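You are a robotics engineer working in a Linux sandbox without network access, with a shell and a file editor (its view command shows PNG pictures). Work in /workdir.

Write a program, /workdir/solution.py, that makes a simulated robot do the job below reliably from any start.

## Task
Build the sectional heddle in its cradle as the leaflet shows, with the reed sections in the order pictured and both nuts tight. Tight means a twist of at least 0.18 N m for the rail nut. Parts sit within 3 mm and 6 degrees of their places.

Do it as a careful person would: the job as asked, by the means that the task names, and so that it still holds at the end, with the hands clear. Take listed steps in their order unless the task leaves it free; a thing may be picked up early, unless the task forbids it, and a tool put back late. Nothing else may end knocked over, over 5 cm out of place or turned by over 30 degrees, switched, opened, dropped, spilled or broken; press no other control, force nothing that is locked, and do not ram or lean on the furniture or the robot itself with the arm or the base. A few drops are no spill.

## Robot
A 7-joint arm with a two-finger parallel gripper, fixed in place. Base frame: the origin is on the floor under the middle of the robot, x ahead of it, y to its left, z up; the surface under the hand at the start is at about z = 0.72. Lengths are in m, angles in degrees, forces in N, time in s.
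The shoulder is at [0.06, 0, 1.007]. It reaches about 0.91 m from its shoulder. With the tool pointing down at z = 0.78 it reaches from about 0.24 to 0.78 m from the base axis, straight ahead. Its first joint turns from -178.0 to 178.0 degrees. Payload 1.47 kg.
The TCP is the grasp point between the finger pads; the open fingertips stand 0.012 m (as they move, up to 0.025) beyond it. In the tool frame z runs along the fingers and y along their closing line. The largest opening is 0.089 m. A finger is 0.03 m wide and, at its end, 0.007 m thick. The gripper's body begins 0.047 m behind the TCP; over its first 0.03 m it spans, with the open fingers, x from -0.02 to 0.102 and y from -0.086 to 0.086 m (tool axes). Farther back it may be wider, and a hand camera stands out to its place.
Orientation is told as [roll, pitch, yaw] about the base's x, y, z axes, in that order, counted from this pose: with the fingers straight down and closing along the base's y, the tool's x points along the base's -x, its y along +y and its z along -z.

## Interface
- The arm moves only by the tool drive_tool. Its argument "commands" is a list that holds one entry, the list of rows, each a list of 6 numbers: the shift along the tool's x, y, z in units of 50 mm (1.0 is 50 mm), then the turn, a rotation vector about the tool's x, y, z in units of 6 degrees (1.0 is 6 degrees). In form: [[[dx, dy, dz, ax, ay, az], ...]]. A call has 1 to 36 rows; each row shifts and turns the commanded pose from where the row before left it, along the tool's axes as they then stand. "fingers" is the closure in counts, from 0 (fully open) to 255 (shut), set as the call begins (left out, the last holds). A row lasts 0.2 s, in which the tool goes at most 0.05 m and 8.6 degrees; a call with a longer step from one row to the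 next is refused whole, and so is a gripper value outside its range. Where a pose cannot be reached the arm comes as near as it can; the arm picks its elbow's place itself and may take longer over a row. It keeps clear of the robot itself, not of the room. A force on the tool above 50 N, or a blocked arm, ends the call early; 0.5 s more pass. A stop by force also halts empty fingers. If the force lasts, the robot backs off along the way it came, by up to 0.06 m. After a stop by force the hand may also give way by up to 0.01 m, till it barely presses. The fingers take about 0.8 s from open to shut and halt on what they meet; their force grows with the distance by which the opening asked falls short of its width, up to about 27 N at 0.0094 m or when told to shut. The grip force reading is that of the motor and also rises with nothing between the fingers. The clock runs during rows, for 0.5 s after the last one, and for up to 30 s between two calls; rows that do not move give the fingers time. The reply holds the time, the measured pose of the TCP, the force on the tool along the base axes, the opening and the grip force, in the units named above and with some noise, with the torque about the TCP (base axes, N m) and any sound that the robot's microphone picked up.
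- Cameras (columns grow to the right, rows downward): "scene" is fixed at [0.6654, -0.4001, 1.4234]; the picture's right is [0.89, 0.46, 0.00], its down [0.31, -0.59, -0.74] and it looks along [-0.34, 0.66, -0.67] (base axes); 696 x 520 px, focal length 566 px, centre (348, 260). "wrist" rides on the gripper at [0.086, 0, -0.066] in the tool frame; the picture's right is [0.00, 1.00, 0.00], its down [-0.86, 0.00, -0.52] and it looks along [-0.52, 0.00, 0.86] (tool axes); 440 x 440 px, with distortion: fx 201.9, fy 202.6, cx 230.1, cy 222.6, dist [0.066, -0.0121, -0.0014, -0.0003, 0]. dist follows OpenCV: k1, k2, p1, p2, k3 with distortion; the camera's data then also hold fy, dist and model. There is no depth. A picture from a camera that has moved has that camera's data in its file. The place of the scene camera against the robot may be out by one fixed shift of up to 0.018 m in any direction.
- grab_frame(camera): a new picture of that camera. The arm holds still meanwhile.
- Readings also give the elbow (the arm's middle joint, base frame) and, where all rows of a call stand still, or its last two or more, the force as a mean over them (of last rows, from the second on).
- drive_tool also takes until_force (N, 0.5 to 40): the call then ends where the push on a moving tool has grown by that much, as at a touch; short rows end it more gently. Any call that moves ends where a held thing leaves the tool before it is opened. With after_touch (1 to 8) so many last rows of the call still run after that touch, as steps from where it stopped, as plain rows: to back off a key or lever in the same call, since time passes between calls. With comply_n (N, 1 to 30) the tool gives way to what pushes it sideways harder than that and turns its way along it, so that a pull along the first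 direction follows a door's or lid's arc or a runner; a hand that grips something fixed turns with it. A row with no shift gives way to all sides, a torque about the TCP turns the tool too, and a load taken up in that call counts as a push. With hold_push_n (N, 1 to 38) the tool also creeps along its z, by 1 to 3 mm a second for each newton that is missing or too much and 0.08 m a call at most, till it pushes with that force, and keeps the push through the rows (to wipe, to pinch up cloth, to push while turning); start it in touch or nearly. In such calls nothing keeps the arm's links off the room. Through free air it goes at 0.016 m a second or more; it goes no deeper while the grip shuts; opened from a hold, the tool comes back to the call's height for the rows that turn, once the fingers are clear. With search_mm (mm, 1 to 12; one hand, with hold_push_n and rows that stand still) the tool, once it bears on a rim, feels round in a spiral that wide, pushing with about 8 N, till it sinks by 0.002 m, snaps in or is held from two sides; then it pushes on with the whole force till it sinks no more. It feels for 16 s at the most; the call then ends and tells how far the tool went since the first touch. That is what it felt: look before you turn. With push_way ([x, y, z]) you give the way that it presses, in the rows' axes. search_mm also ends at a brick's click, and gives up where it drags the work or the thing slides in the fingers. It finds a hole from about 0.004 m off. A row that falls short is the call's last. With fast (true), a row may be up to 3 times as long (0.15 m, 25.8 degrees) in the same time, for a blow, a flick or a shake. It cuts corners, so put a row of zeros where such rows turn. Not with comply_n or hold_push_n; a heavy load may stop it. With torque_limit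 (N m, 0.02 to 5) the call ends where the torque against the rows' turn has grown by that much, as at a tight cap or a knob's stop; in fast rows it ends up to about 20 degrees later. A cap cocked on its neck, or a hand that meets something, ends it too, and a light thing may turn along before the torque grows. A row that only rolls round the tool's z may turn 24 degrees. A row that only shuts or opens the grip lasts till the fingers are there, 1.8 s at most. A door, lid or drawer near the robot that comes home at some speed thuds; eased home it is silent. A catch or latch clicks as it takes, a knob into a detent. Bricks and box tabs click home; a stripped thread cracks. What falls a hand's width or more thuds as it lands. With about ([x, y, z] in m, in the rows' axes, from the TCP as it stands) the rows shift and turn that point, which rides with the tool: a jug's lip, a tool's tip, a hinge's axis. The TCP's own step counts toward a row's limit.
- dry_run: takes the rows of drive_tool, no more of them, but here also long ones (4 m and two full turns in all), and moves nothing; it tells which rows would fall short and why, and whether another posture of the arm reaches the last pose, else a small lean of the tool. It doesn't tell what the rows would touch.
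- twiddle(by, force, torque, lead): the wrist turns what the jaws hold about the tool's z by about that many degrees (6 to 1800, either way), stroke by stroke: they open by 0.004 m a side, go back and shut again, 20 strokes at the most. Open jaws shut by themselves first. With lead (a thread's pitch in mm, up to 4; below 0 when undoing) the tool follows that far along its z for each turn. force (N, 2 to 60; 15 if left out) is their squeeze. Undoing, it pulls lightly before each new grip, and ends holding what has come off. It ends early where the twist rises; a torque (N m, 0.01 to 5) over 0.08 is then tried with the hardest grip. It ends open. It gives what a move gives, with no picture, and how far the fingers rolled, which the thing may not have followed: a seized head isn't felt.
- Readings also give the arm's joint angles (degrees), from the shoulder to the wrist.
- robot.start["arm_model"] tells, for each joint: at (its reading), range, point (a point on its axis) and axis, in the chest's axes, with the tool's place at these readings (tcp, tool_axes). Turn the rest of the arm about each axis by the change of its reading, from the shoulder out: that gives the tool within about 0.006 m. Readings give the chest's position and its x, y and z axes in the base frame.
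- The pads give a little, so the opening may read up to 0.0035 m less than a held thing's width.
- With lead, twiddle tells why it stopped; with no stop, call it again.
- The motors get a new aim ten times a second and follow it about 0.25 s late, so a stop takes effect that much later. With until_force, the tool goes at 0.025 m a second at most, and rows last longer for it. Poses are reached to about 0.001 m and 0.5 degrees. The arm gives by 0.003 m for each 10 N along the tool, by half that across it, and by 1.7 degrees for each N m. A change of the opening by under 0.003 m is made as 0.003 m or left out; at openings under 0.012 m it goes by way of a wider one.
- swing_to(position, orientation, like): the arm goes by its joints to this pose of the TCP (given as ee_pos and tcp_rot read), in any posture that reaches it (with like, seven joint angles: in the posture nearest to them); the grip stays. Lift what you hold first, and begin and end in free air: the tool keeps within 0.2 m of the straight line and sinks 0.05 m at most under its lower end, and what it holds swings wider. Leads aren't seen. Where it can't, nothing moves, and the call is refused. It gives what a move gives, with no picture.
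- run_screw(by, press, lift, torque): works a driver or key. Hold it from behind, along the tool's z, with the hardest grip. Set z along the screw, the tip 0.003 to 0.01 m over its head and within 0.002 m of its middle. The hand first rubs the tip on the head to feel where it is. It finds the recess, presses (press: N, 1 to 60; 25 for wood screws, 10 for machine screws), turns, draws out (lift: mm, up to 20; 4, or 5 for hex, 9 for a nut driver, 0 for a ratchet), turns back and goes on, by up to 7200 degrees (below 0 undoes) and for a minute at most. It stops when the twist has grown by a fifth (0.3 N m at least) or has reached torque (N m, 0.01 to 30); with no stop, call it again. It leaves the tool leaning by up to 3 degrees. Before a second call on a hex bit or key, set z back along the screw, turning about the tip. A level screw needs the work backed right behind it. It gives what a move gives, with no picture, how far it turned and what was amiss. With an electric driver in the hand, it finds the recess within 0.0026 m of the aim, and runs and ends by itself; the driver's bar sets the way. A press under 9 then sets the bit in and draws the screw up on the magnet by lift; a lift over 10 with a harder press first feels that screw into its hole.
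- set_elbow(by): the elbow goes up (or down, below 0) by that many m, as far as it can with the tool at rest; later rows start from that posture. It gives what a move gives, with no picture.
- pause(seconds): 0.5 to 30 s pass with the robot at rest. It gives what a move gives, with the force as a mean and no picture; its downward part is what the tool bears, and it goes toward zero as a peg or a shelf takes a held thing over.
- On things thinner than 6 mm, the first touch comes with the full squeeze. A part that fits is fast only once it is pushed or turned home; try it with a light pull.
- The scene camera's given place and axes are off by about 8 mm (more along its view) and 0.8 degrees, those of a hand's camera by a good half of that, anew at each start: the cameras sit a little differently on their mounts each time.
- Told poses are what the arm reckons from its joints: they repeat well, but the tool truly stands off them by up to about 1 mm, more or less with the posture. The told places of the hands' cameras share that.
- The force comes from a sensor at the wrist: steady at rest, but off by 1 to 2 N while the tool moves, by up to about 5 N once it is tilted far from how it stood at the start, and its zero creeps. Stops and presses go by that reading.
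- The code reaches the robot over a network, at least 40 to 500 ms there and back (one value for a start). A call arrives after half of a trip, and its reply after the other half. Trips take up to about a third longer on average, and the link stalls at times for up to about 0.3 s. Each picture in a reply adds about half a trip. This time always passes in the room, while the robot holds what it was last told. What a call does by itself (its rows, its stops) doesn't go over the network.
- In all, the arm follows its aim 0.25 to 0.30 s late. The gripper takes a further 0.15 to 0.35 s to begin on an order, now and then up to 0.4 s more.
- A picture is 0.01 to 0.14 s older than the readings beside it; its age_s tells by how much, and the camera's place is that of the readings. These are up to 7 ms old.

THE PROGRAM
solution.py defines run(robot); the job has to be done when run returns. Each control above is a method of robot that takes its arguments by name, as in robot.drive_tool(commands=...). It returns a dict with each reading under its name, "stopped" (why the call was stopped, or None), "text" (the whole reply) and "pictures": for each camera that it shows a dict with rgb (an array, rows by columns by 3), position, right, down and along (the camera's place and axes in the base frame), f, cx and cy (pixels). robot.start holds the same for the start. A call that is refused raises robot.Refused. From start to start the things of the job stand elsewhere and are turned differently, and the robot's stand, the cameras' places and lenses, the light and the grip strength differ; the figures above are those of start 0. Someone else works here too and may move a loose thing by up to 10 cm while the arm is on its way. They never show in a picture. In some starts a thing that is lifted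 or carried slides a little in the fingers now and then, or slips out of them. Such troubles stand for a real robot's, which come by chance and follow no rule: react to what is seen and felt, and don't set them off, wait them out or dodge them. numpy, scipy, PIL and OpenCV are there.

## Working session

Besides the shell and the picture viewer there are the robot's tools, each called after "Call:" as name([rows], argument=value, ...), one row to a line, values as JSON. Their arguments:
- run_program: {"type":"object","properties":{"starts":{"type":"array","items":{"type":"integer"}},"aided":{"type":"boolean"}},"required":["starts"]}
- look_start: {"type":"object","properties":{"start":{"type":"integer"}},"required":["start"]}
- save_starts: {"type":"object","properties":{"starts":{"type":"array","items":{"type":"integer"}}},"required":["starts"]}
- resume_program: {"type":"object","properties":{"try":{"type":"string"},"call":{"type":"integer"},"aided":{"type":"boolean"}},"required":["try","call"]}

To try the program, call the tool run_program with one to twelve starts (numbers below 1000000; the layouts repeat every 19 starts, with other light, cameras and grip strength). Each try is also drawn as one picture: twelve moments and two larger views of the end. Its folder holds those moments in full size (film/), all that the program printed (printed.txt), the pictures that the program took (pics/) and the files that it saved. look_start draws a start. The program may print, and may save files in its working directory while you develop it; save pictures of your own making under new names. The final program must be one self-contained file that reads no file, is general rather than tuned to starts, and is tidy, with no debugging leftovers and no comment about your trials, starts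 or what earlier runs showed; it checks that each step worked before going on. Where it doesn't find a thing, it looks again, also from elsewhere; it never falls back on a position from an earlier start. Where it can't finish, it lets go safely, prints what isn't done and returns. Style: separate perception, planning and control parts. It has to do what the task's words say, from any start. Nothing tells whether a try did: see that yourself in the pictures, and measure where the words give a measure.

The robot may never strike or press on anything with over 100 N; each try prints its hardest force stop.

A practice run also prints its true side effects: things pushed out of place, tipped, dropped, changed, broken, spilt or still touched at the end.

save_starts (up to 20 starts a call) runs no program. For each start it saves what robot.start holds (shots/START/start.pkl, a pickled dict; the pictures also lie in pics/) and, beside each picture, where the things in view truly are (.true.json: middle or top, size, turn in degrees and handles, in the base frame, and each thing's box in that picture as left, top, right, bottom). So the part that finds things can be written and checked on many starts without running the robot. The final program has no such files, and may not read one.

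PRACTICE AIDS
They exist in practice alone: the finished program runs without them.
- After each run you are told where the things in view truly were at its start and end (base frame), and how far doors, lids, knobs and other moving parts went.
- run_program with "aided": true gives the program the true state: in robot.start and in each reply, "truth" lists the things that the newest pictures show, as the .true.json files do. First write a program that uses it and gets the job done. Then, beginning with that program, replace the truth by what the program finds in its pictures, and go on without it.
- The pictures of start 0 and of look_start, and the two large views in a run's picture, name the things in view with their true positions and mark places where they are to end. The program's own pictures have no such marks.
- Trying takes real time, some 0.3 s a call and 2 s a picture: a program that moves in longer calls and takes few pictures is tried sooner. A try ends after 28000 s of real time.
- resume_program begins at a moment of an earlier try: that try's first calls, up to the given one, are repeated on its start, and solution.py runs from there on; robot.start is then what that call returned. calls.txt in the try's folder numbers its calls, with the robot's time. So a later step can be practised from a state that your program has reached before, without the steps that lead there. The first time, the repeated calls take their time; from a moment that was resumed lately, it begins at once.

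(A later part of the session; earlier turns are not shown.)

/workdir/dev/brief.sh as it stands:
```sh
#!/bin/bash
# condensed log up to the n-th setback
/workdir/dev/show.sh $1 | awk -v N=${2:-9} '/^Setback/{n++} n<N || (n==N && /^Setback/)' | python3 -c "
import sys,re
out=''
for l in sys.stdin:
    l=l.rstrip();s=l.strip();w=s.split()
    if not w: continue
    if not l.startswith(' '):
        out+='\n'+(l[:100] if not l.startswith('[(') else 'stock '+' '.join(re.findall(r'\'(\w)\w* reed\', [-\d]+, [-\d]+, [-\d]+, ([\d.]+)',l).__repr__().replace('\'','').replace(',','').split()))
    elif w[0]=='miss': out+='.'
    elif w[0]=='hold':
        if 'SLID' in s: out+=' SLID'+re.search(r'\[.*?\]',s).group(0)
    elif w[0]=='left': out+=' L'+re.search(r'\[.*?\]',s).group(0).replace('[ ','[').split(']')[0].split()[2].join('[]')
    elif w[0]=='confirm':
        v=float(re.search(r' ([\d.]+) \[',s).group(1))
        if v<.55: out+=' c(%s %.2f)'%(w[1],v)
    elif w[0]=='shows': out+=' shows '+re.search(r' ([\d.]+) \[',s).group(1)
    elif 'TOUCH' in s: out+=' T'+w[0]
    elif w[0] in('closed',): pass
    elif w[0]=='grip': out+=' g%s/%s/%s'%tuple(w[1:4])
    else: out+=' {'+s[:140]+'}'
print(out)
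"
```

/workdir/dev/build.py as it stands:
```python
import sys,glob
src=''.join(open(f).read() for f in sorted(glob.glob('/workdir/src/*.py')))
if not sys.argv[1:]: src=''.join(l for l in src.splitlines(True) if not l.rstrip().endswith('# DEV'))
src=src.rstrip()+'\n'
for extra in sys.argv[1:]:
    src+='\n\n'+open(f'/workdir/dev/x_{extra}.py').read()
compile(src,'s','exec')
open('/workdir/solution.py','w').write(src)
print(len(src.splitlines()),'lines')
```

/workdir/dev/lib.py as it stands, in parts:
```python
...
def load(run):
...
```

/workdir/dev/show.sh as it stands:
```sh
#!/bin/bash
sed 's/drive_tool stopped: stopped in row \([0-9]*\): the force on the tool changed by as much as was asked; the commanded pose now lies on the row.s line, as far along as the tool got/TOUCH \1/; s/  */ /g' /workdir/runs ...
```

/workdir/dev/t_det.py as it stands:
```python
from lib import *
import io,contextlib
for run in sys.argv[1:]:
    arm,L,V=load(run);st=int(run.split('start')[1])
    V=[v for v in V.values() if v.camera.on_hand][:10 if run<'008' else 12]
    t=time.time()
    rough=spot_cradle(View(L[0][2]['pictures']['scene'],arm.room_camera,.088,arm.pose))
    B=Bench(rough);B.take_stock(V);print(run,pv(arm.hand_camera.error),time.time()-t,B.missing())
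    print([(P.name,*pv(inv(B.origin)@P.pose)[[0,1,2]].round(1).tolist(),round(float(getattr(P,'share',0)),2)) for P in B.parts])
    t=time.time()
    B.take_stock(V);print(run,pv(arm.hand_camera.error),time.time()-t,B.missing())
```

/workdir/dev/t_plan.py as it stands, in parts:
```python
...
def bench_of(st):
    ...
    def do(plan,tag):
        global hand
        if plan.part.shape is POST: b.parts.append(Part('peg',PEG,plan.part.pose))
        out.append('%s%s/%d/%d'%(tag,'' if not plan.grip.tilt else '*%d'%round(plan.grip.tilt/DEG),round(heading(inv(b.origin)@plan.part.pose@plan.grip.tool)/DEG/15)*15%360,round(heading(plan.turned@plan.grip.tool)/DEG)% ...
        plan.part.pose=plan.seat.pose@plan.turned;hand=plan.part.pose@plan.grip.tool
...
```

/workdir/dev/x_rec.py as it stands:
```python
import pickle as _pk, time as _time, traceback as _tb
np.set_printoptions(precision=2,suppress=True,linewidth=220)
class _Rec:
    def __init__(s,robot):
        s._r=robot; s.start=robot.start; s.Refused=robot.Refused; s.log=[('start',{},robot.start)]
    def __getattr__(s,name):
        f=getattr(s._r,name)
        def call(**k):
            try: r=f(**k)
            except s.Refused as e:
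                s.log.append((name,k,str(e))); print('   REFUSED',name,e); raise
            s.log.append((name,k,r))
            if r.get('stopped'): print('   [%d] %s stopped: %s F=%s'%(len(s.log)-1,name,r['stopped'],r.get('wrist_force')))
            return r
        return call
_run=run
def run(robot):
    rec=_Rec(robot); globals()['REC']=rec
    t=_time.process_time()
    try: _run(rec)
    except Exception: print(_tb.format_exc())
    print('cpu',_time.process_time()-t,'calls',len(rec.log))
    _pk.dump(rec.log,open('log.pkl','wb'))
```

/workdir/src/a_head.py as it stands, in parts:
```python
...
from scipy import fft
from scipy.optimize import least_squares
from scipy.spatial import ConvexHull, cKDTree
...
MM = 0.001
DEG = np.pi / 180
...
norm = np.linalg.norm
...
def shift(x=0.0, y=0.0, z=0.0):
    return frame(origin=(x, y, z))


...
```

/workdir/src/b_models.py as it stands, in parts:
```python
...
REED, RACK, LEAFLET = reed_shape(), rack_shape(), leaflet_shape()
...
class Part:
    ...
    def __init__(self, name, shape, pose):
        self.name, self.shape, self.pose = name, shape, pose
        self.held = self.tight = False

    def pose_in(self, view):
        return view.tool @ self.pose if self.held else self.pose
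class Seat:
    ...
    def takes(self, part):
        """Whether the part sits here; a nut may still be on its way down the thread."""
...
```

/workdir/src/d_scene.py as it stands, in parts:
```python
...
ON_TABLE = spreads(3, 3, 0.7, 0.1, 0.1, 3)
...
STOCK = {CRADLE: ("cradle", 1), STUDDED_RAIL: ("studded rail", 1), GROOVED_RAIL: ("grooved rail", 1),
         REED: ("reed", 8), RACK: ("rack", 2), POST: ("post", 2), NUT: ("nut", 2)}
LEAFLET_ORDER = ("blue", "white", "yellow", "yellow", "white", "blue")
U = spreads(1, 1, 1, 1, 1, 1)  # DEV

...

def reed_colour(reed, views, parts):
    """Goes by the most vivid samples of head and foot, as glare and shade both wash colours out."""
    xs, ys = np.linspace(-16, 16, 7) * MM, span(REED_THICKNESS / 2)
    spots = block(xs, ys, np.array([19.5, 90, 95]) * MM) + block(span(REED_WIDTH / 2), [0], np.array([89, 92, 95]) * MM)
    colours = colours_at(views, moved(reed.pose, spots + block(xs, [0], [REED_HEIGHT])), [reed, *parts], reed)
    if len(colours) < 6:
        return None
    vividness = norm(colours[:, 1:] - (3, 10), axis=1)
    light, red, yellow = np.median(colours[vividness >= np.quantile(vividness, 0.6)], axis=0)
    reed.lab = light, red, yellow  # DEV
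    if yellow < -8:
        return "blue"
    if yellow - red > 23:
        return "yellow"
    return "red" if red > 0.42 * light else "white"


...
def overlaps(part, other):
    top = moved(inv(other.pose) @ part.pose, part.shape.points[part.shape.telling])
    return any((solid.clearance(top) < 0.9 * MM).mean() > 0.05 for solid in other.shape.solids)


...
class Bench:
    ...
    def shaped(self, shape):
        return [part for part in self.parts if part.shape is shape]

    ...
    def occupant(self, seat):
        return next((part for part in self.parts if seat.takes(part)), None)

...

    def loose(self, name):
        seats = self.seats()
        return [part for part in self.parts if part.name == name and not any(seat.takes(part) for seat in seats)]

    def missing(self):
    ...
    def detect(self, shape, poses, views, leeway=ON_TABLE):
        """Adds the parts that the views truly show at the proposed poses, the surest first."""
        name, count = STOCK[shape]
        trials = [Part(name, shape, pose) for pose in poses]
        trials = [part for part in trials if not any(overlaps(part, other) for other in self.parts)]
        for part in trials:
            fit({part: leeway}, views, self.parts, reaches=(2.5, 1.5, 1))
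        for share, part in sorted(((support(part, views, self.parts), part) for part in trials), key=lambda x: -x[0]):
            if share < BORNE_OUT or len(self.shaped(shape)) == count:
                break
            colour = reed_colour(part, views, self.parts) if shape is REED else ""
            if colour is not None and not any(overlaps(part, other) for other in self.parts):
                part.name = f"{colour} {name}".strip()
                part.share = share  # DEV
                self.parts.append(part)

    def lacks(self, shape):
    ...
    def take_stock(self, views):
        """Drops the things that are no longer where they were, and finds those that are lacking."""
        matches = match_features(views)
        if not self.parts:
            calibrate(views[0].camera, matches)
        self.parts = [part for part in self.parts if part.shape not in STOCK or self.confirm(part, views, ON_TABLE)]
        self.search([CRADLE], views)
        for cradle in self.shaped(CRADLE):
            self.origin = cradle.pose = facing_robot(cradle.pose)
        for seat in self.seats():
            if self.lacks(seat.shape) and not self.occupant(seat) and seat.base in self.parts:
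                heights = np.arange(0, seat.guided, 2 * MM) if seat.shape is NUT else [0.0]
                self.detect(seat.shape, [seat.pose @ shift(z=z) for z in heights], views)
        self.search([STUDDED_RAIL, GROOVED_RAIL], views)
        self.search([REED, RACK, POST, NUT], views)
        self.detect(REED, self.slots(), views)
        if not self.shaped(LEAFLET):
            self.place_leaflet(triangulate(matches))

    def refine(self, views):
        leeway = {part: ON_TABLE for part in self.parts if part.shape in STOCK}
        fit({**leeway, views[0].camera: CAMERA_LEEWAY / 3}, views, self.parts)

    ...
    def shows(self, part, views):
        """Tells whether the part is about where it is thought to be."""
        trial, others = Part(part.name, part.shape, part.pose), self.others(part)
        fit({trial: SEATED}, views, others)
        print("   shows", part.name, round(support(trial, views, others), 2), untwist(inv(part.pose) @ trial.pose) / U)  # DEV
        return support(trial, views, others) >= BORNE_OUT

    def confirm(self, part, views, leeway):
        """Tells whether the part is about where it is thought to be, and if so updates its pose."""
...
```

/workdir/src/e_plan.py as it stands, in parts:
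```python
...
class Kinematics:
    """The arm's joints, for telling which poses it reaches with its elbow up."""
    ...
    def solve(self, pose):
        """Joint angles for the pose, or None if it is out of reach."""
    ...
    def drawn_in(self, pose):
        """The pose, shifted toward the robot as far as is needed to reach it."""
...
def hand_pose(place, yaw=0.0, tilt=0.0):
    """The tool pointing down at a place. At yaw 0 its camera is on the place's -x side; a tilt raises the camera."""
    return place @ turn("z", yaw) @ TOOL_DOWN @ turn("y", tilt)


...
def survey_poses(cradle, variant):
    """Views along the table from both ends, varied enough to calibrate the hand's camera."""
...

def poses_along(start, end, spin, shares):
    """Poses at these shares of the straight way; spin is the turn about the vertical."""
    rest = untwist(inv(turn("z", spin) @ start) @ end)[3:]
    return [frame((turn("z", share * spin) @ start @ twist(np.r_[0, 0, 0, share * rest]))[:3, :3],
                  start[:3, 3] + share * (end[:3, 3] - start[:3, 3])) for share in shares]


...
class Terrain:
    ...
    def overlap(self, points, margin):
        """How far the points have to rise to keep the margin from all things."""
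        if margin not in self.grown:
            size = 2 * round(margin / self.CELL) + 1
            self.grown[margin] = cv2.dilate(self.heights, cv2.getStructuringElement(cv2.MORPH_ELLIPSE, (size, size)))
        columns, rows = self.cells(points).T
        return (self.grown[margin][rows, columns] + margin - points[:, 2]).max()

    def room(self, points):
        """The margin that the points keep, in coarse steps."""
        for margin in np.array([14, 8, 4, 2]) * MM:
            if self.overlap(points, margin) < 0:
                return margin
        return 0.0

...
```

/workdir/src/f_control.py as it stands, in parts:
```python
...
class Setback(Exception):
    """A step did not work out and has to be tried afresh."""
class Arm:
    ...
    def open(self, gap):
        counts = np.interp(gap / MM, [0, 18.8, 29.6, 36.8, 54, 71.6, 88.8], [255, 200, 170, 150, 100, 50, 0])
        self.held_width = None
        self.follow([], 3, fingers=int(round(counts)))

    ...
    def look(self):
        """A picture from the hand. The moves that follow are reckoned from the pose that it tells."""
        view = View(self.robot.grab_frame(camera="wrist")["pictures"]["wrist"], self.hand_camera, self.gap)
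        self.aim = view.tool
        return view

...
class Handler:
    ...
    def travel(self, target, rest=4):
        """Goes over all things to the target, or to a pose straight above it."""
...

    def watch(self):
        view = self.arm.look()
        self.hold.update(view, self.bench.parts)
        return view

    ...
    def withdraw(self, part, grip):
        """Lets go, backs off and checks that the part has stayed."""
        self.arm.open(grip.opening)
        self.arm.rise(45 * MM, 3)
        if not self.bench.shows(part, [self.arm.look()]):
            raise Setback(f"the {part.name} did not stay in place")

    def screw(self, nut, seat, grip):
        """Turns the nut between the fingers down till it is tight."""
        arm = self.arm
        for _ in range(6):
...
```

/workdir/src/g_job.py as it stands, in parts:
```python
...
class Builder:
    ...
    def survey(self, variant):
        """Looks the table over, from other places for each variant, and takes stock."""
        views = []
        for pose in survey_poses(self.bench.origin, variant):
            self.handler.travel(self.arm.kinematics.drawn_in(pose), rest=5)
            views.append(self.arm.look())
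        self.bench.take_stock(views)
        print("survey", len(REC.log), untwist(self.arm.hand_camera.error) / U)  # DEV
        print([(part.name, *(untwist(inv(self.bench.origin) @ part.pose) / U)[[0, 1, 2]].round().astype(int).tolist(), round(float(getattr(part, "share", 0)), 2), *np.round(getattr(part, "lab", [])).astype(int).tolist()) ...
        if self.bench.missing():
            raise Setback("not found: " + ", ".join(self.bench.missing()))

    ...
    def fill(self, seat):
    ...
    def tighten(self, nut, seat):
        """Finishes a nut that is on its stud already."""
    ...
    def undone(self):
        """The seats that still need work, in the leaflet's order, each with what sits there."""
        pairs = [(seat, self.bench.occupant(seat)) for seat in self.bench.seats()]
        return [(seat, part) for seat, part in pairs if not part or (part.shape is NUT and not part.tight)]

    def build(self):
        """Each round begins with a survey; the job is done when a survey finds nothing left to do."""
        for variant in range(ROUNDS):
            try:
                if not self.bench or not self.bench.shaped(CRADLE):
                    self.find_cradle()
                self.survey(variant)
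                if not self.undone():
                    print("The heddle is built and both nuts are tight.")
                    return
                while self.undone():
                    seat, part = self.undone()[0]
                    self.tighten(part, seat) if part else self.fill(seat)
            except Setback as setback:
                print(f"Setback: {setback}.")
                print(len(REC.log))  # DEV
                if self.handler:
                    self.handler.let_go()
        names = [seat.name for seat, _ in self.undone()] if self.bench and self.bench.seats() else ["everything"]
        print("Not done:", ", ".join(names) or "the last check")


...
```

```bash
cd /workdir; python3 - <<'E'
def sub(f,a,b):
    s=open(f).read(); assert s.count(a)==1,(f,a,s.count(a)); open(f,'w').write(s.replace(a,b))
sub('src/a_head.py',"from scipy.optimize import least_squares","from scipy.optimize import least_squares, linear_sum_assignment")
sub('src/b_models.py',"        self.held = self.tight = False\n","        self.held = self.tight = False\n        self.tint = None\n")
f='src/d_scene.py'
sub(f,'U = spreads','REED_TINTS = {"blue": (0, -32), "white": (6, 20), "yellow": (4, 58), "red": (48, 38)}\nU = spreads')
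sub(f,'''def reed_colour(reed, views, parts):
    """Goes by the most vivid samples of head and foot, as glare and shade both wash colours out."""''','''def reed_tint(reed, views, parts):
    """Lab's a and b. Goes by the most vivid samples of head and foot, as glare and shade wash colours out."""''')
sub(f,'''    light, red, yellow = np.median(colours[vividness >= np.quantile(vividness, 0.6)], axis=0)
    reed.lab = light, red, yellow  # DEV
    if yellow < -8:
        return "blue"
    if yellow - red > 23:
        return "yellow"
    return "red" if red > 0.42 * light else "white"
''','''    return np.median(colours[vividness >= np.quantile(vividness, 0.6), 1:], axis=0)
''')
sub(f,'''            colour = reed_colour(part, views, self.parts) if shape is REED else ""
            if colour is not None and not any(overlaps(part, other) for other in self.parts):
                part.name = f"{colour} {name}".strip()
                part.share = share  # DEV
                self.parts.append(part)
''','''            part.tint = reed_tint(part, views, self.parts) if shape is REED else ()
            if part.tint is not None and not any(overlaps(part, other) for other in self.parts):
                part.share = share  # DEV
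                self.parts.append(part)
        self.name_reeds()

    def name_reeds(self):
        """The kit has two reeds of each colour, which settles the doubtful ones."""
        reeds, colours = self.shaped(REED), 2 * list(REED_TINTS)
        misfits = [norm(reed.tint - REED_TINTS[colour]) ** 2 for reed in reeds for colour in colours]
        for i, k in zip(*linear_sum_assignment(np.reshape(misfits, (len(reeds), len(colours))))):
            reeds[i].name = f"{colours[k]} reed"
''')
sub(f,'''    def loose(self, name):
        seats = self.seats()
        return [part for part in self.parts if part.name == name and not any(seat.takes(part) for seat in seats)]
''','''    def loose(self, name=None):
        """The things, or those of this name, that are not part of the heddle yet."""
        fitted = [self.occupant(seat) for seat in self.seats()]
        return [part for part in self.parts if part not in fitted and part.shape in STOCK and name in (None, part.name)]
''')
sub(f,'''        self.parts = [part for part in self.parts if part.shape not in STOCK or self.confirm(part, views, ON_TABLE)]
''','''        gone = [part for part in self.loose() if not self.confirm(part, views, ON_TABLE)]
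        self.parts = [part for part in self.parts if part not in gone]
''')
sub(f,'''        leeway = {part: ON_TABLE for part in self.parts if part.shape in STOCK}
''','''        leeway = {part: ON_TABLE for part in self.loose()}
''')
sub('src/e_plan.py',"            if self.overlap(points, margin) < 0:\n                return margin","            if self.overlap(points, margin) < margin / 2 + 0.5 * MM:\n                return margin")
sub('src/e_plan.py','''        """The margin that the points keep, in coarse steps."""''','''        """The margin that the points keep to the sides, in coarse steps; half of it will do from above."""''')
sub('src/e_plan.py','''def poses_along(''','''def inspection_poses(cradle):
    """Slanting views of the heddle's front."""
    return [hand_pose(cradle @ shift(-side * 0.08, -0.09, 0.18), (90 - side * 55) * DEG, -10 * DEG) for side in (-1, 1)]


def poses_along(''')
f='src/f_control.py'
sub(f,'''        self.arm.open(grip.opening)
        self.arm.rise(45 * MM, 3)
        if not self.bench.shows(part, [self.arm.look()]):
            raise Setback(f"the {part.name} did not stay in place")
''','''        self.arm.open(grip.opening)
        for rise in 45 * MM, 30 * MM:
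            self.arm.rise(rise, 3)
            if self.bench.shows(part, [self.arm.look()]):
                return
        self.bench.parts.remove(part)
        raise Setback(f"the {part.name} did not stay in place")
''')
f='src/g_job.py'
sub(f,'''        views = []
        for pose in survey_poses(self.bench.origin, variant):
            self.handler.travel(self.arm.kinematics.drawn_in(pose), rest=5)
            views.append(self.arm.look())
        self.bench.take_stock(views)
''','''        self.bench.take_stock(self.handler.tour(survey_poses(self.bench.origin, variant)))
''')
sub(f,'''*np.round(getattr(part, "lab", [])).astype''','''*np.round(part.tint if part.shape is REED else []).astype''')
sub(f,'''    def build(self):
        """Each round begins with a survey; the job is done when a survey finds nothing left to do."""''','''    def inspect(self):
        """The names of the heddle's parts that a last look does not bear out."""
        views = self.handler.tour(inspection_poses(self.bench.origin))
        self.arm.rise(80 * MM)
        return [seat.name for seat in self.bench.seats() if not self.bench.shows(self.bench.occupant(seat), views)]

    def build(self):
        """Each round begins with a survey and goes on till the job is done or something goes wrong."""''')
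sub(f,'''                if not self.undone():
                    print("The heddle is built and both nuts are tight.")
                    return
                while self.undone():
                    seat, part = self.undone()[0]
                    self.tighten(part, seat) if part else self.fill(seat)
''','''                while self.undone():
                    seat, part = self.undone()[0]
                    self.tighten(part, seat) if part else self.fill(seat)
                doubts = ", ".join(self.inspect())
                print(f"Fitted, but not borne out at the end: {doubts}." if doubts else "The heddle is built and tight.")
                return
''')
sub('src/f_control.py','''    def watch(self):''','''    def tour(self, poses):
        """Takes a picture from each pose, or from as near to it as the arm gets."""
        views = []
        for pose in poses:
            self.travel(self.arm.kinematics.drawn_in(pose), rest=5)
            views.append(self.arm.look())
        return views

    def watch(self):''')
E
cd dev; python3 - <<'E'
from t_plan import *
for st in range(19):
    b=bench_of(st);k=Kinematics(pickle.load(open(f'/workdir/shots/{st}/start.pkl','rb')))
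    print(st,[np.round(k.solve(p)/DEG) for p in inspection_poses(b.origin)])
print(k.limits/DEG)
E
python3 t_det.py 011_start2 | grep -v confirm; python3 t_plan.py 18 2 1;cd ..; python3 dev/build.py rec
```

```text
0 [array([ 23., -11.,   0., 141.,  13.,  48.,  95.]), array([  56.,  -15.,    0.,  145.,  -13.,   46., -106.])]
1 [array([ 46.,   3.,   0., 127.,  12.,  45., 118.]), array([ 71.,  12.,   0., 115., -12.,  53., -92.])]
2 [array([ 54., -15.,   0., 147.,  11.,  42., 127.]), array([ 82.,   1.,   0., 128., -13.,  52., -80.])]
3 [array([  3., -31.,   0., 159.,  11.,  47., 121.]), array([ 38., -14.,   0., 143., -13.,  52., -79.])]
4 [array([ 31., -14.,   0., 144.,  13.,  47., 102.]), array([ 63., -12.,   0., 143., -13.,  47., -98.])]
5 [array([ 46.,  -7.,   0., 138.,  12.,  43., 118.]), array([ 73.,   4.,   0., 125., -13.,  51., -89.])]
6 [array([  3., -32.,   0., 159.,  11.,  47., 121.]), array([ 38., -14.,   0., 143., -13.,  52., -79.])]
7 [array([ 23., -11.,   0., 141.,  13.,  48.,  95.]), array([  56.,  -15.,    0.,  145.,  -13.,   46., -106.])]
8 [array([-33., -19.,   0., 148.,  13.,  51.,  84.]), array([   5.,  -31.,    0.,  159.,  -12.,   48., -113.])]
9 [array([ 46.,  -7.,   0., 138.,  12.,  43., 118.]), array([ 73.,   4.,   0., 125., -13.,  51., -89.])]
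10 [array([ 39.,  -6.,   0., 137.,  12.,  45., 111.]), array([ 67.,  -0.,   0., 130., -13.,  49., -94.])]
11 [array([ 54., -15.,   0., 147.,  11.,  42., 127.]), array([ 82.,   1.,   0., 128., -13.,  52., -80.])]
12 [array([-25., -24.,   0., 153.,  13.,  50.,  92.]), array([  15.,  -29.,    0.,  157.,  -12.,   49., -103.])]
13 [array([ 39.,  -6.,   0., 137.,  12.,  45., 111.]), array([ 67.,  -0.,   0., 130., -13.,  49., -94.])]
14 [array([ 31., -14.,   0., 144.,  13.,  47., 102.]), array([ 63., -12.,   0., 143., -13.,  47., -98.])]
15 [array([ 40.,   3.,   0., 127.,  12.,  46., 112.]), array([ 65.,   8.,   0., 120., -13.,  50., -97.])]
16 [array([ 34.,   4.,   0., 125.,  12.,  48., 105.]), array([  59.,    5.,    0.,  123.,  -13.,   48., -102.])]
17 [array([ 39.,  -6.,   0., 137.,  12.,  45., 111.]), array([ 67.,  -0.,   0., 130., -13.,  49., -94.])]
18 [array([ 54., -15.,   0., 147.,  11.,  42., 127.]), array([ 82.,   1.,   0., 128., -13.,  52., -80.])]
[[-175.  175.]
 [-116.  118.]
 [-175.  175.]
 [  -3.  181.]
 [-175.  175.]
 [ -95.  178.]
 [-175.  175.]]
leaflet 0.1439786168641962 61 65
011_start2 [-0.43  5.44 -0.84  0.18  0.12  0.04] 15.983996391296387 []
[('cradle', -0.0, 0.0, 0.3, 0.83), ('studded rail', -36.1, 89.7, 0.5, 0.87), ('grooved rail', 41.1, -133.7, -0.1, 0.86), ('white reed', -264.8, 89.7, 3.4, 0.61), ('red reed', 264.9, 14.6, 2.9, 0.6), ('yellow reed', -265.0, -135.1, 3.3, 0.56), ('blue reed', -265.1, 14.7, 3.1, 0.56), ('blue reed', 264.4, -135.0, 2.8, 0.55), ('yellow reed', 264.4, -60.1, 3.0, 0.53), ('red reed', -265.0, -60.2, 3.1, 0.53), ('rack', -265.0, -21.9, 0.4, 0.84), ('rack', 264.9, -22.3, 0.4, 0.74), ('post', -370.3, 30.0, 0.3, 0.8), ('post', 370.0, 30.1, 0.3, 0.76), ('nut', 420.8, 15.9, 0.2, 0.86), ('nut', -359.9, 110.4, 0.3, 0.66), ('white reed',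 264.8, 89.8, 3.3, 0.67), ('leaflet', 0.0, 144.0, 0.0, 0.0)]
011_start2 [-0.43  5.45 -0.86  0.17  0.12  0.04] 9.129772424697876 []
18 3 MOVE[-215.  -52.]->[-360.  -80.]/165/180 s/180/180 b/180/180 w/180/180 y/180/180 y/180/180 w/180/180 b/180/180 p*8/180/180 p/180/180 g/165/180 n/165/180 n/180/180
2 4 MOVE[-360.  110.]->[-360.  -80.]*14/135/0 s/0/0 b/180/180 w/180/180 y/180/180 y/180/180 w/180/180 b/180/180 p*8/180/180 p/180/180 g/180/180 n/165/180 n/180/180
1 2 s/180/180 b/180/180 w/180/180 y/180/180 y/180/180 w*26/180/180 b/180/180 p*14/150/180 p/180/180 g/165/180 n/180/180 n/180/180
1654 lines
```

```bash
cd /workdir; python3 - <<'E'
s=open('dev/x_rec.py').read()
s=s.replace("""    try: _run(rec)
    except Exception: print(_tb.format_exc())
    print('cpu'""","""    import io,contextlib
    out=io.StringIO()
    try:
        with contextlib.redirect_stdout(out): _run(rec)
    except Exception: print(_tb.format_exc()[-600:]); out.write(_tb.format_exc())
    open('out.txt','w').write(out.getvalue())
    print(' | '.join(l[:90] for l in out.getvalue().splitlines() if l.startswith(('Setback','The hed','Not done','Fitted'))))
    print('cpu'""")
open('dev/x_rec.py','w').write(s)
s=open('dev/show.sh').read().replace('printed.txt','out.txt')
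open('dev/show.sh','w').write(s)
E
python3 dev/build.py rec; df -h . | tail -1; du -sh runs/011_start18
```

```text
1659 lines
/dev/vda        252G  2.4G   79G   3% /
184M	runs/011_start18
```

Call:
run_program(starts=[2,1,4,5,6,7], aided=true)

```text
start 2: the program ran to its end; ended at 991 s after 393 calls; force stops 0; side effects: none; picture: runs/012_start2/film.png
truly, at the start (base frame, m): studded rail middle [0.313, 0.535, 0.789], turned -42.0 degrees; blue reed section middle [0.099, 0.644, 0.775], turned -45.0 degrees; white reed section middle [0.527, 0.322, 0.775], turned -45.0 degrees; yellow reed section middle [-0.007, 0.537, 0.775], turned -45.0 degrees; yellow reed section middle [0.421, 0.216, 0.775], turned -45.0 degrees; white reed section middle [0.152, 0.697, 0.775], turned -45.0 degrees; blue reed section middle [0.368, 0.163, 0.775], turned -45.0 degrees; end post middle [0.035, 0.728, 0.759], turned -45.0 degrees; end post middle [0.559, 0.205, 0.759], turned -45.0 degrees; grooved rail middle [0.211, 0.322, 0.731], turned -46.0 degrees; rail nut middle [0.099, 0.778, 0.726], turned 93.0 degrees; rail nut middle [0.585, 0.159, 0.726], turned -112.0 degrees; red reed section middle [0.474, 0.269, 0.775], turned -45.0 degrees; heddle cradle middle [0.276, 0.446, 0.73], turned -45.0 degrees; sectional heddle leaflet middle [0.448, 0.618, 0.853], turned -45.0 degrees
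truly, at the end (base frame, m): studded rail middle [0.276, 0.445, 0.797], turned -45.0 degrees; blue reed section middle [0.194, 0.526, 0.791], turned -45.0 degrees; white reed section middle [0.325, 0.396, 0.791], turned -45.0 degrees; yellow reed section middle [0.26, 0.461, 0.791], turned -45.0 degrees; yellow reed section middle [0.292, 0.429, 0.791], turned -45.0 degrees; white reed section middle [0.227, 0.494, 0.791], turned -45.0 degrees; blue reed section middle [0.357, 0.363, 0.791], turned -45.0 degrees; end post middle [0.167, 0.553, 0.793], turned -45.0 degrees; end post middle [0.385, 0.335, 0.793], turned -45.0 degrees; grooved rail middle [0.276, 0.445, 0.843], turned -45.0 degrees; rail nut middle [0.167, 0.554, 0.86], turned 18.0 degrees; rail nut middle [0.385, 0.336, 0.86], turned -95.0 degrees; red reed section middle [0.046, 0.59, 0.775], turned -45.0 degrees; heddle cradle middle [0.276, 0.446, 0.73], turned -45.0 degrees; sectional heddle leaflet middle [0.448, 0.618, 0.853], turned -45.0 degrees; red reed section middle [0.474, 0.269, 0.775], turned -45.0 degrees
Fitted, but not borne out at the end: yellow reed, white reed.
cpu 49.611516384 calls 394

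start 1: the program ran to its end; ended at 593 s after 221 calls; force stops 0; side effects: none; picture: runs/012_start1/film.png
truly, at the start (base frame, m): studded rail middle [0.429, 0.56, 0.789], turned -39.0 degrees; blue reed section middle [0.205, 0.679, 0.775], turned -45.0 degrees; white reed section middle [0.633, 0.357, 0.775], turned -45.0 degrees; yellow reed section middle [0.099, 0.573, 0.775], turned -45.0 degrees; yellow reed section middle [0.527, 0.251, 0.775], turned -45.0 degrees; white reed section middle [0.258, 0.732, 0.775], turned -45.0 degrees; blue reed section middle [0.474, 0.198, 0.775], turned -45.0 degrees; end post middle [0.141, 0.764, 0.759], turned -45.0 degrees; end post middle [0.665, 0.241, 0.759], turned -45.0 degrees; grooved rail middle [0.324, 0.368, 0.731], turned 118.0 degrees; rail nut middle [0.055, 0.694, 0.726], turned -110.0 degrees; rail nut middle [0.589, 0.099, 0.726], turned -149.0 degrees; red reed section middle [0.152, 0.626, 0.775], turned -45.0 degrees; heddle cradle middle [0.382, 0.481, 0.73], turned -45.0 degrees
truly, at the end (base frame, m): studded rail middle [0.454, 0.575, 0.761], turned -43.0 degrees; blue reed section middle [0.205, 0.679, 0.775], turned -45.0 degrees; white reed section middle [0.633, 0.357, 0.775], turned -45.0 degrees; yellow reed section middle [0.099, 0.573, 0.775], turned -45.0 degrees; yellow reed section middle [0.527, 0.251, 0.775], turned -45.0 degrees; white reed section middle [0.258, 0.732, 0.775], turned -45.0 degrees; blue reed section middle [0.474, 0.198, 0.775], turned -45.0 degrees; end post middle [0.141, 0.764, 0.759], turned -45.0 degrees; end post middle [0.665, 0.241, 0.759], turned -45.0 degrees; grooved rail middle [0.324, 0.368, 0.731], turned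 118.0 degrees; rail nut middle [0.055, 0.694, 0.726], turned -110.0 degrees; rail nut middle [0.589, 0.099, 0.726], turned -149.0 degrees; red reed section middle [0.152, 0.626, 0.775], turned -45.0 degrees; heddle cradle middle [0.382, 0.481, 0.73], turned -45.0 degrees; sectional heddle leaflet middle [0.554, 0.654, 0.853], turned -45.0 degrees
Setback: the part is not in the fingers. | Setback: not found: studded rail. | Setback: not found: studded rail. | Setback: not found: studded rail. | Setback: not found: studded rail. | Setback: not found: studded rail. | Setback: not found: studded rail. | Setback: not found: studded rail. | Not done: studded rail, blue reed, white reed, yellow reed, yellow reed, white reed, blue 
cpu 93.35792981899999 calls 222

start 4: the program ran to its end; ended at 720 s after 271 calls; force stops 0; side effects: none; picture: runs/012_start4/film.png
truly, at the start (base frame, m): studded rail middle [0.464, 0.371, 0.789], turned -44.0 degrees; blue reed section middle [0.205, 0.537, 0.775], turned -45.0 degrees; white reed section middle [0.633, 0.216, 0.775], turned -45.0 degrees; yellow reed section middle [0.099, 0.431, 0.775], turned -45.0 degrees; yellow reed section middle [0.527, 0.11, 0.775], turned -45.0 degrees; white reed section middle [0.258, 0.591, 0.775], turned -45.0 degrees; blue reed section middle [0.474, 0.057, 0.775], turned -45.0 degrees; end post middle [0.141, 0.622, 0.759], turned -45.0 degrees; end post middle [0.665, 0.099, 0.759], turned -45.0 degrees; grooved rail middle [0.24, 0.271, 0.731], turned 124.0 degrees; rail nut middle [0.271, 0.53, 0.726], turned 144.0 degrees; rail nut middle [0.517, 0.011, 0.726], turned -70.0 degrees; heddle cradle middle [0.382, 0.34, 0.73], turned -45.0 degrees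; sectional heddle leaflet middle [0.554, 0.512, 0.853], turned -45.0 degrees; red reed section middle [0.152, 0.484, 0.775], turned -45.0 degrees; red reed section middle [0.58, 0.163, 0.775], turned -45.0 degrees
truly, at the end (base frame, m): studded rail middle [0.382, 0.34, 0.797], turned -45.0 degrees; blue reed section middle [0.205, 0.537, 0.775], turned -45.0 degrees; white reed section middle [0.528, 0.32, 0.724], turned 123.0 degrees; yellow reed section middle [0.099, 0.431, 0.775], turned -45.0 degrees; yellow reed section middle [0.527, 0.11, 0.775], turned -45.0 degrees; white reed section middle [0.258, 0.591, 0.775], turned -45.0 degrees; blue reed section middle [0.463, 0.258, 0.791], turned 135.0 degrees; end post middle [0.141, 0.622, 0.759], turned -45.0 degrees; end post middle [0.665, 0.099, 0.759], turned -45.0 degrees; grooved rail middle [0.24, 0.271, 0.731], turned 124.0 degrees; rail nut middle [0.271, 0.53, 0.726], turned 144.0 degrees; rail nut middle [0.517, 0.011, 0.726], turned -70.0 degrees; red reed section middle [0.152, 0.484, 0.775], turned -45.0 degrees; heddle cradle middle [0.382, 0.34, 0.73], turned -45.0 degrees; sectional heddle leaflet middle [0.554, 0.512, 0.853], turned -45.0 degrees
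Setback: the part is not in the fingers. | Setback: not found: white reed. | Setback: not found: white reed. | Setback: not found: white reed. | Setback: not found: white reed. | Setback: not found: white reed. | Setback: not found: white reed. | Setback: not found: white reed. | Not done: white reed, yellow reed, yellow reed, white reed, blue reed, post, post, grooved
cpu 97.07091228600001 calls 272

start 5: the program ran to its end; ended at 925 s after 372 calls; force stops 0; side effects: none; picture: runs/012_start5/film.png
truly, at the start (base frame, m): studded rail middle [0.421, 0.52, 0.789], turned -45.0 degrees; blue reed section middle [0.169, 0.644, 0.775], turned -45.0 degrees; white reed section middle [0.597, 0.322, 0.775], turned -45.0 degrees; yellow reed section middle [0.063, 0.537, 0.775], turned -45.0 degrees; yellow reed section middle [0.491, 0.216, 0.775], turned -45.0 degrees; white reed section middle [0.222, 0.697, 0.775], turned -45.0 degrees; blue reed section middle [0.438, 0.163, 0.775], turned -45.0 degrees; end post middle [0.106, 0.728, 0.759], turned -45.0 degrees; end post middle [0.629, 0.205, 0.759], turned -45.0 degrees; grooved rail middle [0.253, 0.385, 0.731], turned 126.0 degrees; rail nut middle [0.319, 0.562, 0.726], turned 128.0 degrees; rail nut middle [0.575, 0.126, 0.726], turned -6.0 degrees; heddle cradle middle [0.346, 0.446, 0.73], turned -45.0 degrees; red reed section middle [0.116, 0.59, 0.775], turned -45.0 degrees; red reed section middle [0.544, 0.269, 0.775], turned -45.0 degrees
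truly, at the end (base frame, m): studded rail middle [0.346, 0.446, 0.797], turned -45.0 degrees; blue reed section middle [0.264, 0.528, 0.791], turned -45.0 degrees; white reed section middle [0.394, 0.397, 0.791], turned -45.0 degrees; yellow reed section middle [0.329, 0.462, 0.791], turned -45.0 degrees; yellow reed section middle [0.362, 0.43, 0.791], turned -45.0 degrees; white reed section middle [0.297, 0.495, 0.791], turned -45.0 degrees; blue reed section middle [0.427, 0.365, 0.791], turned -45.0 degrees; end post middle [0.236, 0.555, 0.793], turned -45.0 degrees; end post middle [0.454, 0.337, 0.793], turned -45.0 degrees; grooved rail middle [0.345, 0.446, 0.843], turned 135.0 degrees; rail nut middle [0.237, 0.555, 0.86], turned 72.0 degrees; rail nut middle [0.454, 0.337, 0.86], turned -13.0 degrees; red reed section middle [0.116, 0.59, 0.775], turned -45.0 degrees; heddle cradle middle [0.346, 0.446, 0.73], turned -45.0 degrees; sectional heddle leaflet middle [0.519, 0.618, 0.853], turned -45.0 degrees; red reed section middle [0.544, 0.269, 0.775], turned -45.0 degrees
The heddle is built and tight.
cpu 45.229155089 calls 373

start 6: the program ran to its end; ended at 1106 s after 655 calls; force stops 0; side effects: none; picture: runs/012_start6/film.png
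truly, at the start (base frame, m): studded rail middle [0.529, 0.128, 0.789], turned -89.0 degrees; blue reed section middle [0.475, 0.385, 0.775], turned -90.0 degrees; white reed section middle [0.55, -0.145, 0.775], turned -90.0 degrees; yellow reed section middle [0.325, 0.385, 0.775], turned -90.0 degrees; yellow reed section middle [0.4, -0.145, 0.775], turned -90.0 degrees; white reed section middle [0.55, 0.385, 0.775], turned -90.0 degrees; blue reed section middle [0.325, -0.145, 0.775], turned -90.0 degrees; end post middle [0.49, 0.49, 0.759], turned -90.0 degrees; end post middle [0.49, -0.25, 0.759], turned -90.0 degrees; grooved rail middle [0.376, 0.152, 0.731], turned -90.0 degrees; rail nut middle [0.396, 0.447, 0.726], turned -88.0 degrees; rail nut middle [0.326, -0.227, 0.726], turned 24.0 degrees; red reed section middle [0.475, -0.145, 0.775], turned -90.0 degrees; heddle cradle middle [0.46, 0.12, 0.73], turned -90.0 degrees
truly, at the end (base frame, m): studded rail middle [0.468, 0.166, 0.74], turned -91.0 degrees; blue reed section middle [0.463, 0.281, 0.744], turned -91.0 degrees; white reed section middle [0.463, 0.096, 0.736], turned -92.0 degrees; yellow reed section middle [0.463, 0.188, 0.739], turned -91.0 degrees; yellow reed section middle [0.462, 0.143, 0.738], turned -91.0 degrees; white reed section middle [0.464, 0.234, 0.74], turned -91.0 degrees; blue reed section middle [0.461, 0.051, 0.735], turned -92.0 degrees; end post middle [0.469, 0.32, 0.743], turned -91.0 degrees; end post middle [0.463, 0.012, 0.737], turned -91.0 degrees; grooved rail middle [0.551, 0.166, 0.738], turned -86.0 degrees; rail nut middle [0.396, 0.447, 0.726], turned -88.0 degrees; rail nut middle [0.326, -0.227, 0.726], turned 24.0 degrees; red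 reed section middle [0.4, 0.385, 0.775], turned -90.0 degrees; heddle cradle middle [0.46, 0.12, 0.73], turned -90.0 degrees; sectional heddle leaflet middle [0.704, 0.12, 0.853], turned -90.0 degrees
Setback: the part is not in the fingers. | Setback: the grooved rail does not go in. | Setback: the grooved rail does not go home. | Setback: no way was found to bring the grooved rail to its place. | Setback: no way was found to bring the grooved rail to its place. | Setback: no way was found to bring the grooved rail to its place. | Setback: no way was found to bring the grooved rail to its place. | Setback: no way was found to bring the grooved rail to its place. | Not done: grooved rail, nut, nut
cpu 112.060694381 calls 656

start 7: the program ran to its end; ended at 1221 s after 416 calls; force stops 0; side effects: none; picture: runs/012_start7/film.png
truly, at the start (base frame, m): studded rail middle [0.505, 0.338, 0.789], turned -49.0 degrees; blue reed section middle [0.24, 0.502, 0.775], turned -45.0 degrees; white reed section middle [0.668, 0.181, 0.775], turned -45.0 degrees; yellow reed section middle [0.134, 0.396, 0.775], turned -45.0 degrees; yellow reed section middle [0.562, 0.074, 0.775], turned -45.0 degrees; white reed section middle [0.293, 0.555, 0.775], turned -45.0 degrees; blue reed section middle [0.509, 0.021, 0.775], turned -45.0 degrees; end post middle [0.177, 0.587, 0.759], turned -45.0 degrees; end post middle [0.7, 0.064, 0.759], turned -45.0 degrees; grooved rail middle [0.301, 0.205, 0.731], turned -51.0 degrees; rail nut middle [0.362, 0.249, 0.726], turned -122.0 degrees; rail nut middle [0.723, -0.004, 0.726], turned 64.0 degrees; heddle cradle middle [0.417, 0.304, 0.73], turned -45.0 degrees; red reed section middle [0.615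, 0.128, 0.775], turned -45.0 degrees; red reed section middle [0.187, 0.449, 0.775], turned -45.0 degrees; sectional heddle leaflet middle [0.589, 0.477, 0.853], turned -45.0 degrees
truly, at the end (base frame, m): studded rail middle [0.417, 0.304, 0.797], turned -45.0 degrees; blue reed section middle [0.336, 0.386, 0.791], turned -45.0 degrees; white reed section middle [0.466, 0.255, 0.791], turned -45.0 degrees; yellow reed section middle [0.401, 0.32, 0.791], turned -45.0 degrees; yellow reed section middle [0.433, 0.288, 0.791], turned -45.0 degrees; white reed section middle [0.369, 0.353, 0.791], turned -45.0 degrees; blue reed section middle [0.498, 0.222, 0.791], turned -45.0 degrees; end post middle [0.308, 0.413, 0.793], turned -45.0 degrees; end post middle [0.525, 0.195, 0.793], turned -44.0 degrees; grooved rail middle [0.417, 0.304, 0.843], turned -45.0 degrees; rail nut middle [0.309, 0.413, 0.86], turned 166.0 degrees; rail nut middle [0.526, 0.195, 0.86], turned 53.0 degrees; red reed section middle [0.187, 0.449, 0.775], turned -45.0 degrees; heddle cradle middle [0.417, 0.304, 0.73], turned -45.0 degrees; sectional heddle leaflet middle [0.589, 0.477, 0.853], turned -45.0 degrees; red reed section middle [0.615, 0.128, 0.775], turned -45.0 degrees
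Setback: the part is not in the fingers. | The heddle is built and tight.
cpu 55.826062819 calls 417
```

```bash
cd /workdir; for s in 1 4 6 7; do echo "== $s"; dev/brief.sh 012_start$s 3 | cut -c1-420; done
```

```text
== 1

leaflet 0.14334632987614476 84 93
survey 28 [ 2.38 4.73 -7.21 0.19 -0.07 -0.14]
stock [(w 0.68) (w 0.63) (b 0.61) (b 0.58) (y 0.57) (r 0.55) (r 0.53) (y 0.61)]
studded rail 62.2 28 g6/0/0.0 {[37] drive_tool stopped: stopped in row 7: the held thing left the tool; the commanded pose is now the measured one F=[0.1, 0.0, -0.5]}
Setback: the part is not in the fingers.
38 c(red 0.53)
survey 64 [ 2.34 4.67 -7.21 0.17 -0.07 -0.14]
stock [(w 0.68) (w 0.63) (b 0.61) (b 0.58) (y 0.57) (r 0.55) (r 0.53) (y 0.61)]
Setback: not found: studded rail.
64 c(red 0.54)
survey 90 [ 2.38 4.89 -7.25 0.21 -0.07 -0.14]
stock [(w 0.68) (w 0.63) (b 0.61) (b 0.58) (y 0.57) (r 0.55) (r 0.53) (y 0.61)]
Setback: not found: studded rail.
== 4

leaflet 0.1445035484690481 62 65
survey 28 [ 2.76 2.25 -0.25 -0.2 0.27 0.05]
stock [(r 0.67) (b 0.66) (w 0.64) (w 0.61) (b 0.6) (y 0.6) (r 0.56) (y 0.46)]
studded rail 66.1 28 g1/0/0.0.. L[5.24] T[46] L[0.05] shows 0.88
blue reed 124.8 51 g1/180/0.0.... L[6.61] T[73] L[-0.38] shows 0.77
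white reed 178.3 78 g-180/180/0.0 {[87] drive_tool stopped: stopped in row 11: the held thing left the tool; the commanded pose is now the measured one F=[0.7, 0.3, 0.4]}
Setback: the part is not in the fingers.
88 c(yellow 0.43)
survey 114 [ 2.72 2.55 -0.67 -0.19 0.29 0.04]
stock [(r 0.67) (b 0.66) (w 0.64) (b 0.6) (y 0.6) (r 0.56) (y 0.64)]
Setback: not found: white reed.
114
survey 140 [ 2.7 2.58 -0.73 -0.19 0.28 0.03]
stock [(r 0.67) (b 0.66) (w 0.64) (b 0.6) (y 0.6) (r 0.56) (y 0.64)]
Setback: not found: white reed.
== 6

leaflet 0.1444041460972243 69 73
survey 28 [ 2.11 -5.18 -3.18 -0.07 0.09 -0.03]
stock [(b 0.68) (w 0.65) (y 0.63) (w 0.62) (b 0.61) (r 0.57) (r 0.53) (y 0.73)]
studded rail 60.2 28 g1/0/0.0 {[35] drive_tool stopped: stopped in row 8: the held thing left the tool; the commanded pose is now the measured one F=[-0.1, 0.1, 0.1]}
Setback: the part is not in the fingers.
36
survey 62 [ 2.06 -5.24 -3.01 -0.05 0.11 -0.01]
stock [(b 0.68) (w 0.65) (y 0.63) (w 0.62) (b 0.61) (r 0.57) (r 0.53) (y 0.73)]
studded rail 152.8 62 g1/0/0.0...... L[4.79] T[88] L[-0.58] shows 0.95
blue reed 202.8 93 g-180/180/0.0... L[7.05] T[113] L[0.71] shows 0.78
white reed 245.2 118 g-180/180/0.0..... L[7.15] T[142] L[-0.21] shows 0.68
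yellow reed 286.6 147 g-180/180/0.0.... L[6.38] T[169] L[-0.07] shows 0.68
yellow reed 327.0 174 g180/180/0.0.. L[7.08] T[192] L[-0.26] shows 0.77
white reed 364.7 197 g-180/180/0.0.... L[6.91] T[219] L[-0.23] shows 0.77
blue reed 405.1 224 g179/180/0.0... L[6.64] T[244] L[-1.11] shows 0.83
post 444.7 249 g-180/180/0.0. L[105.7] T[265] L[-0.39] shows 0.78
post 481.7 270 g-180/180/0.0.. L[105.26] T[288] L[0.11] shows 0.91
grooved rail 522.0 293 g180/180/0.0 c(studded 0.00). c(studded 0.00). c(studded 0.00). T[311] L[32.17] c(studded 0.00). c(studded 0.00). c(studded 0.00). c(studded 0.00). c(studded 0.00). T[323] L[33.52] c(studded 0.00). c(studded 0.00). c(studded 0.00). c(studded 0.00). c(studded 0.00). c(studded 0.00). T[337] L[34.05] c(studded 0.00). c(studded 0.00). T[343] L[33.6] c(studded 0.00). c(studded 0.00). c(studded 0.00)
Setback: the grooved rail does not go in.
460 SLID[ 6.75 -1.5 -3. ].. {[465] drive_tool stopped: stopped in row 6: the held thing left the tool; the commanded pose is now the measured one F=[0.1, -0.1, 0.0]}
survey 492 [ 2.02 -4.86 -3.48 -0.05 0.1 -0.02]
stock [(b 0.68) (w 0.65) (y 0.63) (w 0.62) (b 0.61) (r 0.57) (r 0.53) (y 0.73)]
grooved rail 748.7 492 g180/180/0.0 c(studded 0.00). L[28.78] c(studded 0.00). c(studded 0.00). c(studded 0.00). SLID[-3. 0. 1.5] L[26.95] T[516] SLID[-5.25 0. 5.25] L[12.87] T[518] L[12.99] T[520] L[12.05]
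Setback: the grooved rail does not go home.
== 7

leaflet 0.1435614000939251 62 67
survey 28 [ 1.36 -0.17 5.56 0.02 -0.21 -0.25]
stock [(r 0.72) (b 0.71) (b 0.71) (y 0.68) (w 0.66) (w 0.65) (r 0.65) (y 0.6)]
studded rail 66.0 28 g176/180/0.0. SLID[4.5 0. 0. ] L[6.28]... L[6.19] T[52] L[-0.38] shows 0.87
blue reed 131.9 57 g-179/180/0.0.... L[7.54] T[79] L[-0.08] shows 0.79
white reed 182.5 84 g-180/180/0.0.. L[6.81] T[102] L[-0.59] shows 0.86
yellow reed 226.5 107 g-180/180/0.0.. L[6.71] T[125] L[-0.03] shows 0.88
yellow reed 271.5 130 g180/180/0.0 SLID[-0.75 -0.75 5.25]... L[7.] T[150] L[-0.83] shows 0.87
white reed 319.8 155 g-180/180/0.0 {[162] drive_tool stopped: stopped in row 7: the held thing left the tool; the commanded pose is now the measured one F=[0.3, 0.1, -0.1]}
Setback: the part is not in the fingers.
163
survey 189 [ 1.43 -0.17 5.81 0.06 -0.23 -0.28]
stock [(r 0.72) (b 0.71) (b 0.71) (y 0.68) (w 0.66) (r 0.65) (y 0.6) (w 0.7)]
white reed 399.9 189 g-179/180/0.0.... L[7.28] T[211] L[-0.02] shows 0.93
blue reed 459.1 216 g180/180/0.0.... L[7.17] T[238] L[-0.64] shows 0.89
post 509.5 243 g180/180/0.0.... L[105.19] T[265] L[-0.03] shows 0.68
post 560.6 270 g180/180/0.0.. L[104.55] T[288] L[0.2] shows 0.85
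grooved rail 608.4 293 g174/180/0.0 c(studded 0.00). c(studded 0.00). c(studded 0.00). c(studded 0.00). c(studded 0.00). c(studded 0.00). L[26.89] T[319] L[-0.48] shows 0.95
nut 661.2 324 g-135/180/0.0.. T[340] L[10.41] L[10.5]...... T[356] L[10.59] L[10.65].. L[5.11] T[366] L[3.36] {twiddle 1130.0 7 [0.04, 0.05, -0.01]} {nut at [-0.22 0.57 2.61 -0.03 0. 0. ] [ 0.19 -0.31 0.34 -0.26 -0.64 84.5 ]} {twiddle 900.0 6 [0.0, 0.13, -0.01]} {nut at [-0.47 -0.1 -0.26 0. -0.02 0. ] [ 0.42 -1.59 1.89 0.74 -0.39 84.13]} {twiddle 419.0 7 [0.07, 0.06, 0.0]} {nut at [ 0.74 -0.24 0.65 0.02 -0. -0. ] [ 0
nut 951.0 382 g0/0/0.0. L[5.61] T[398] L[5.61] {twiddle 990.0 7 [0.1, 0.09, -0.02]} {nut at [-0.03 1.68 1.97 -0.05 -0.02 0. ] [ -0.14 1.04 4.09 -1.14 1.05 -89.57]} {twiddle 900.0 6 [0.11, 0.15, -0.02]} {nut at [ 0.81 1.78 -0.51 -0.08 0.04 -0. ] [ 0.08 2.07 2.03 0.7 -0.2 -89.76]} {[406] twiddle stopped: the twist at the wrist rose to the torque asked for F=[0.5, -0.7, 0.2]} {twiddle 446.0 8 [0.11, 0.08, 0.0]} {nut at 
The heddle is built and tight.
```

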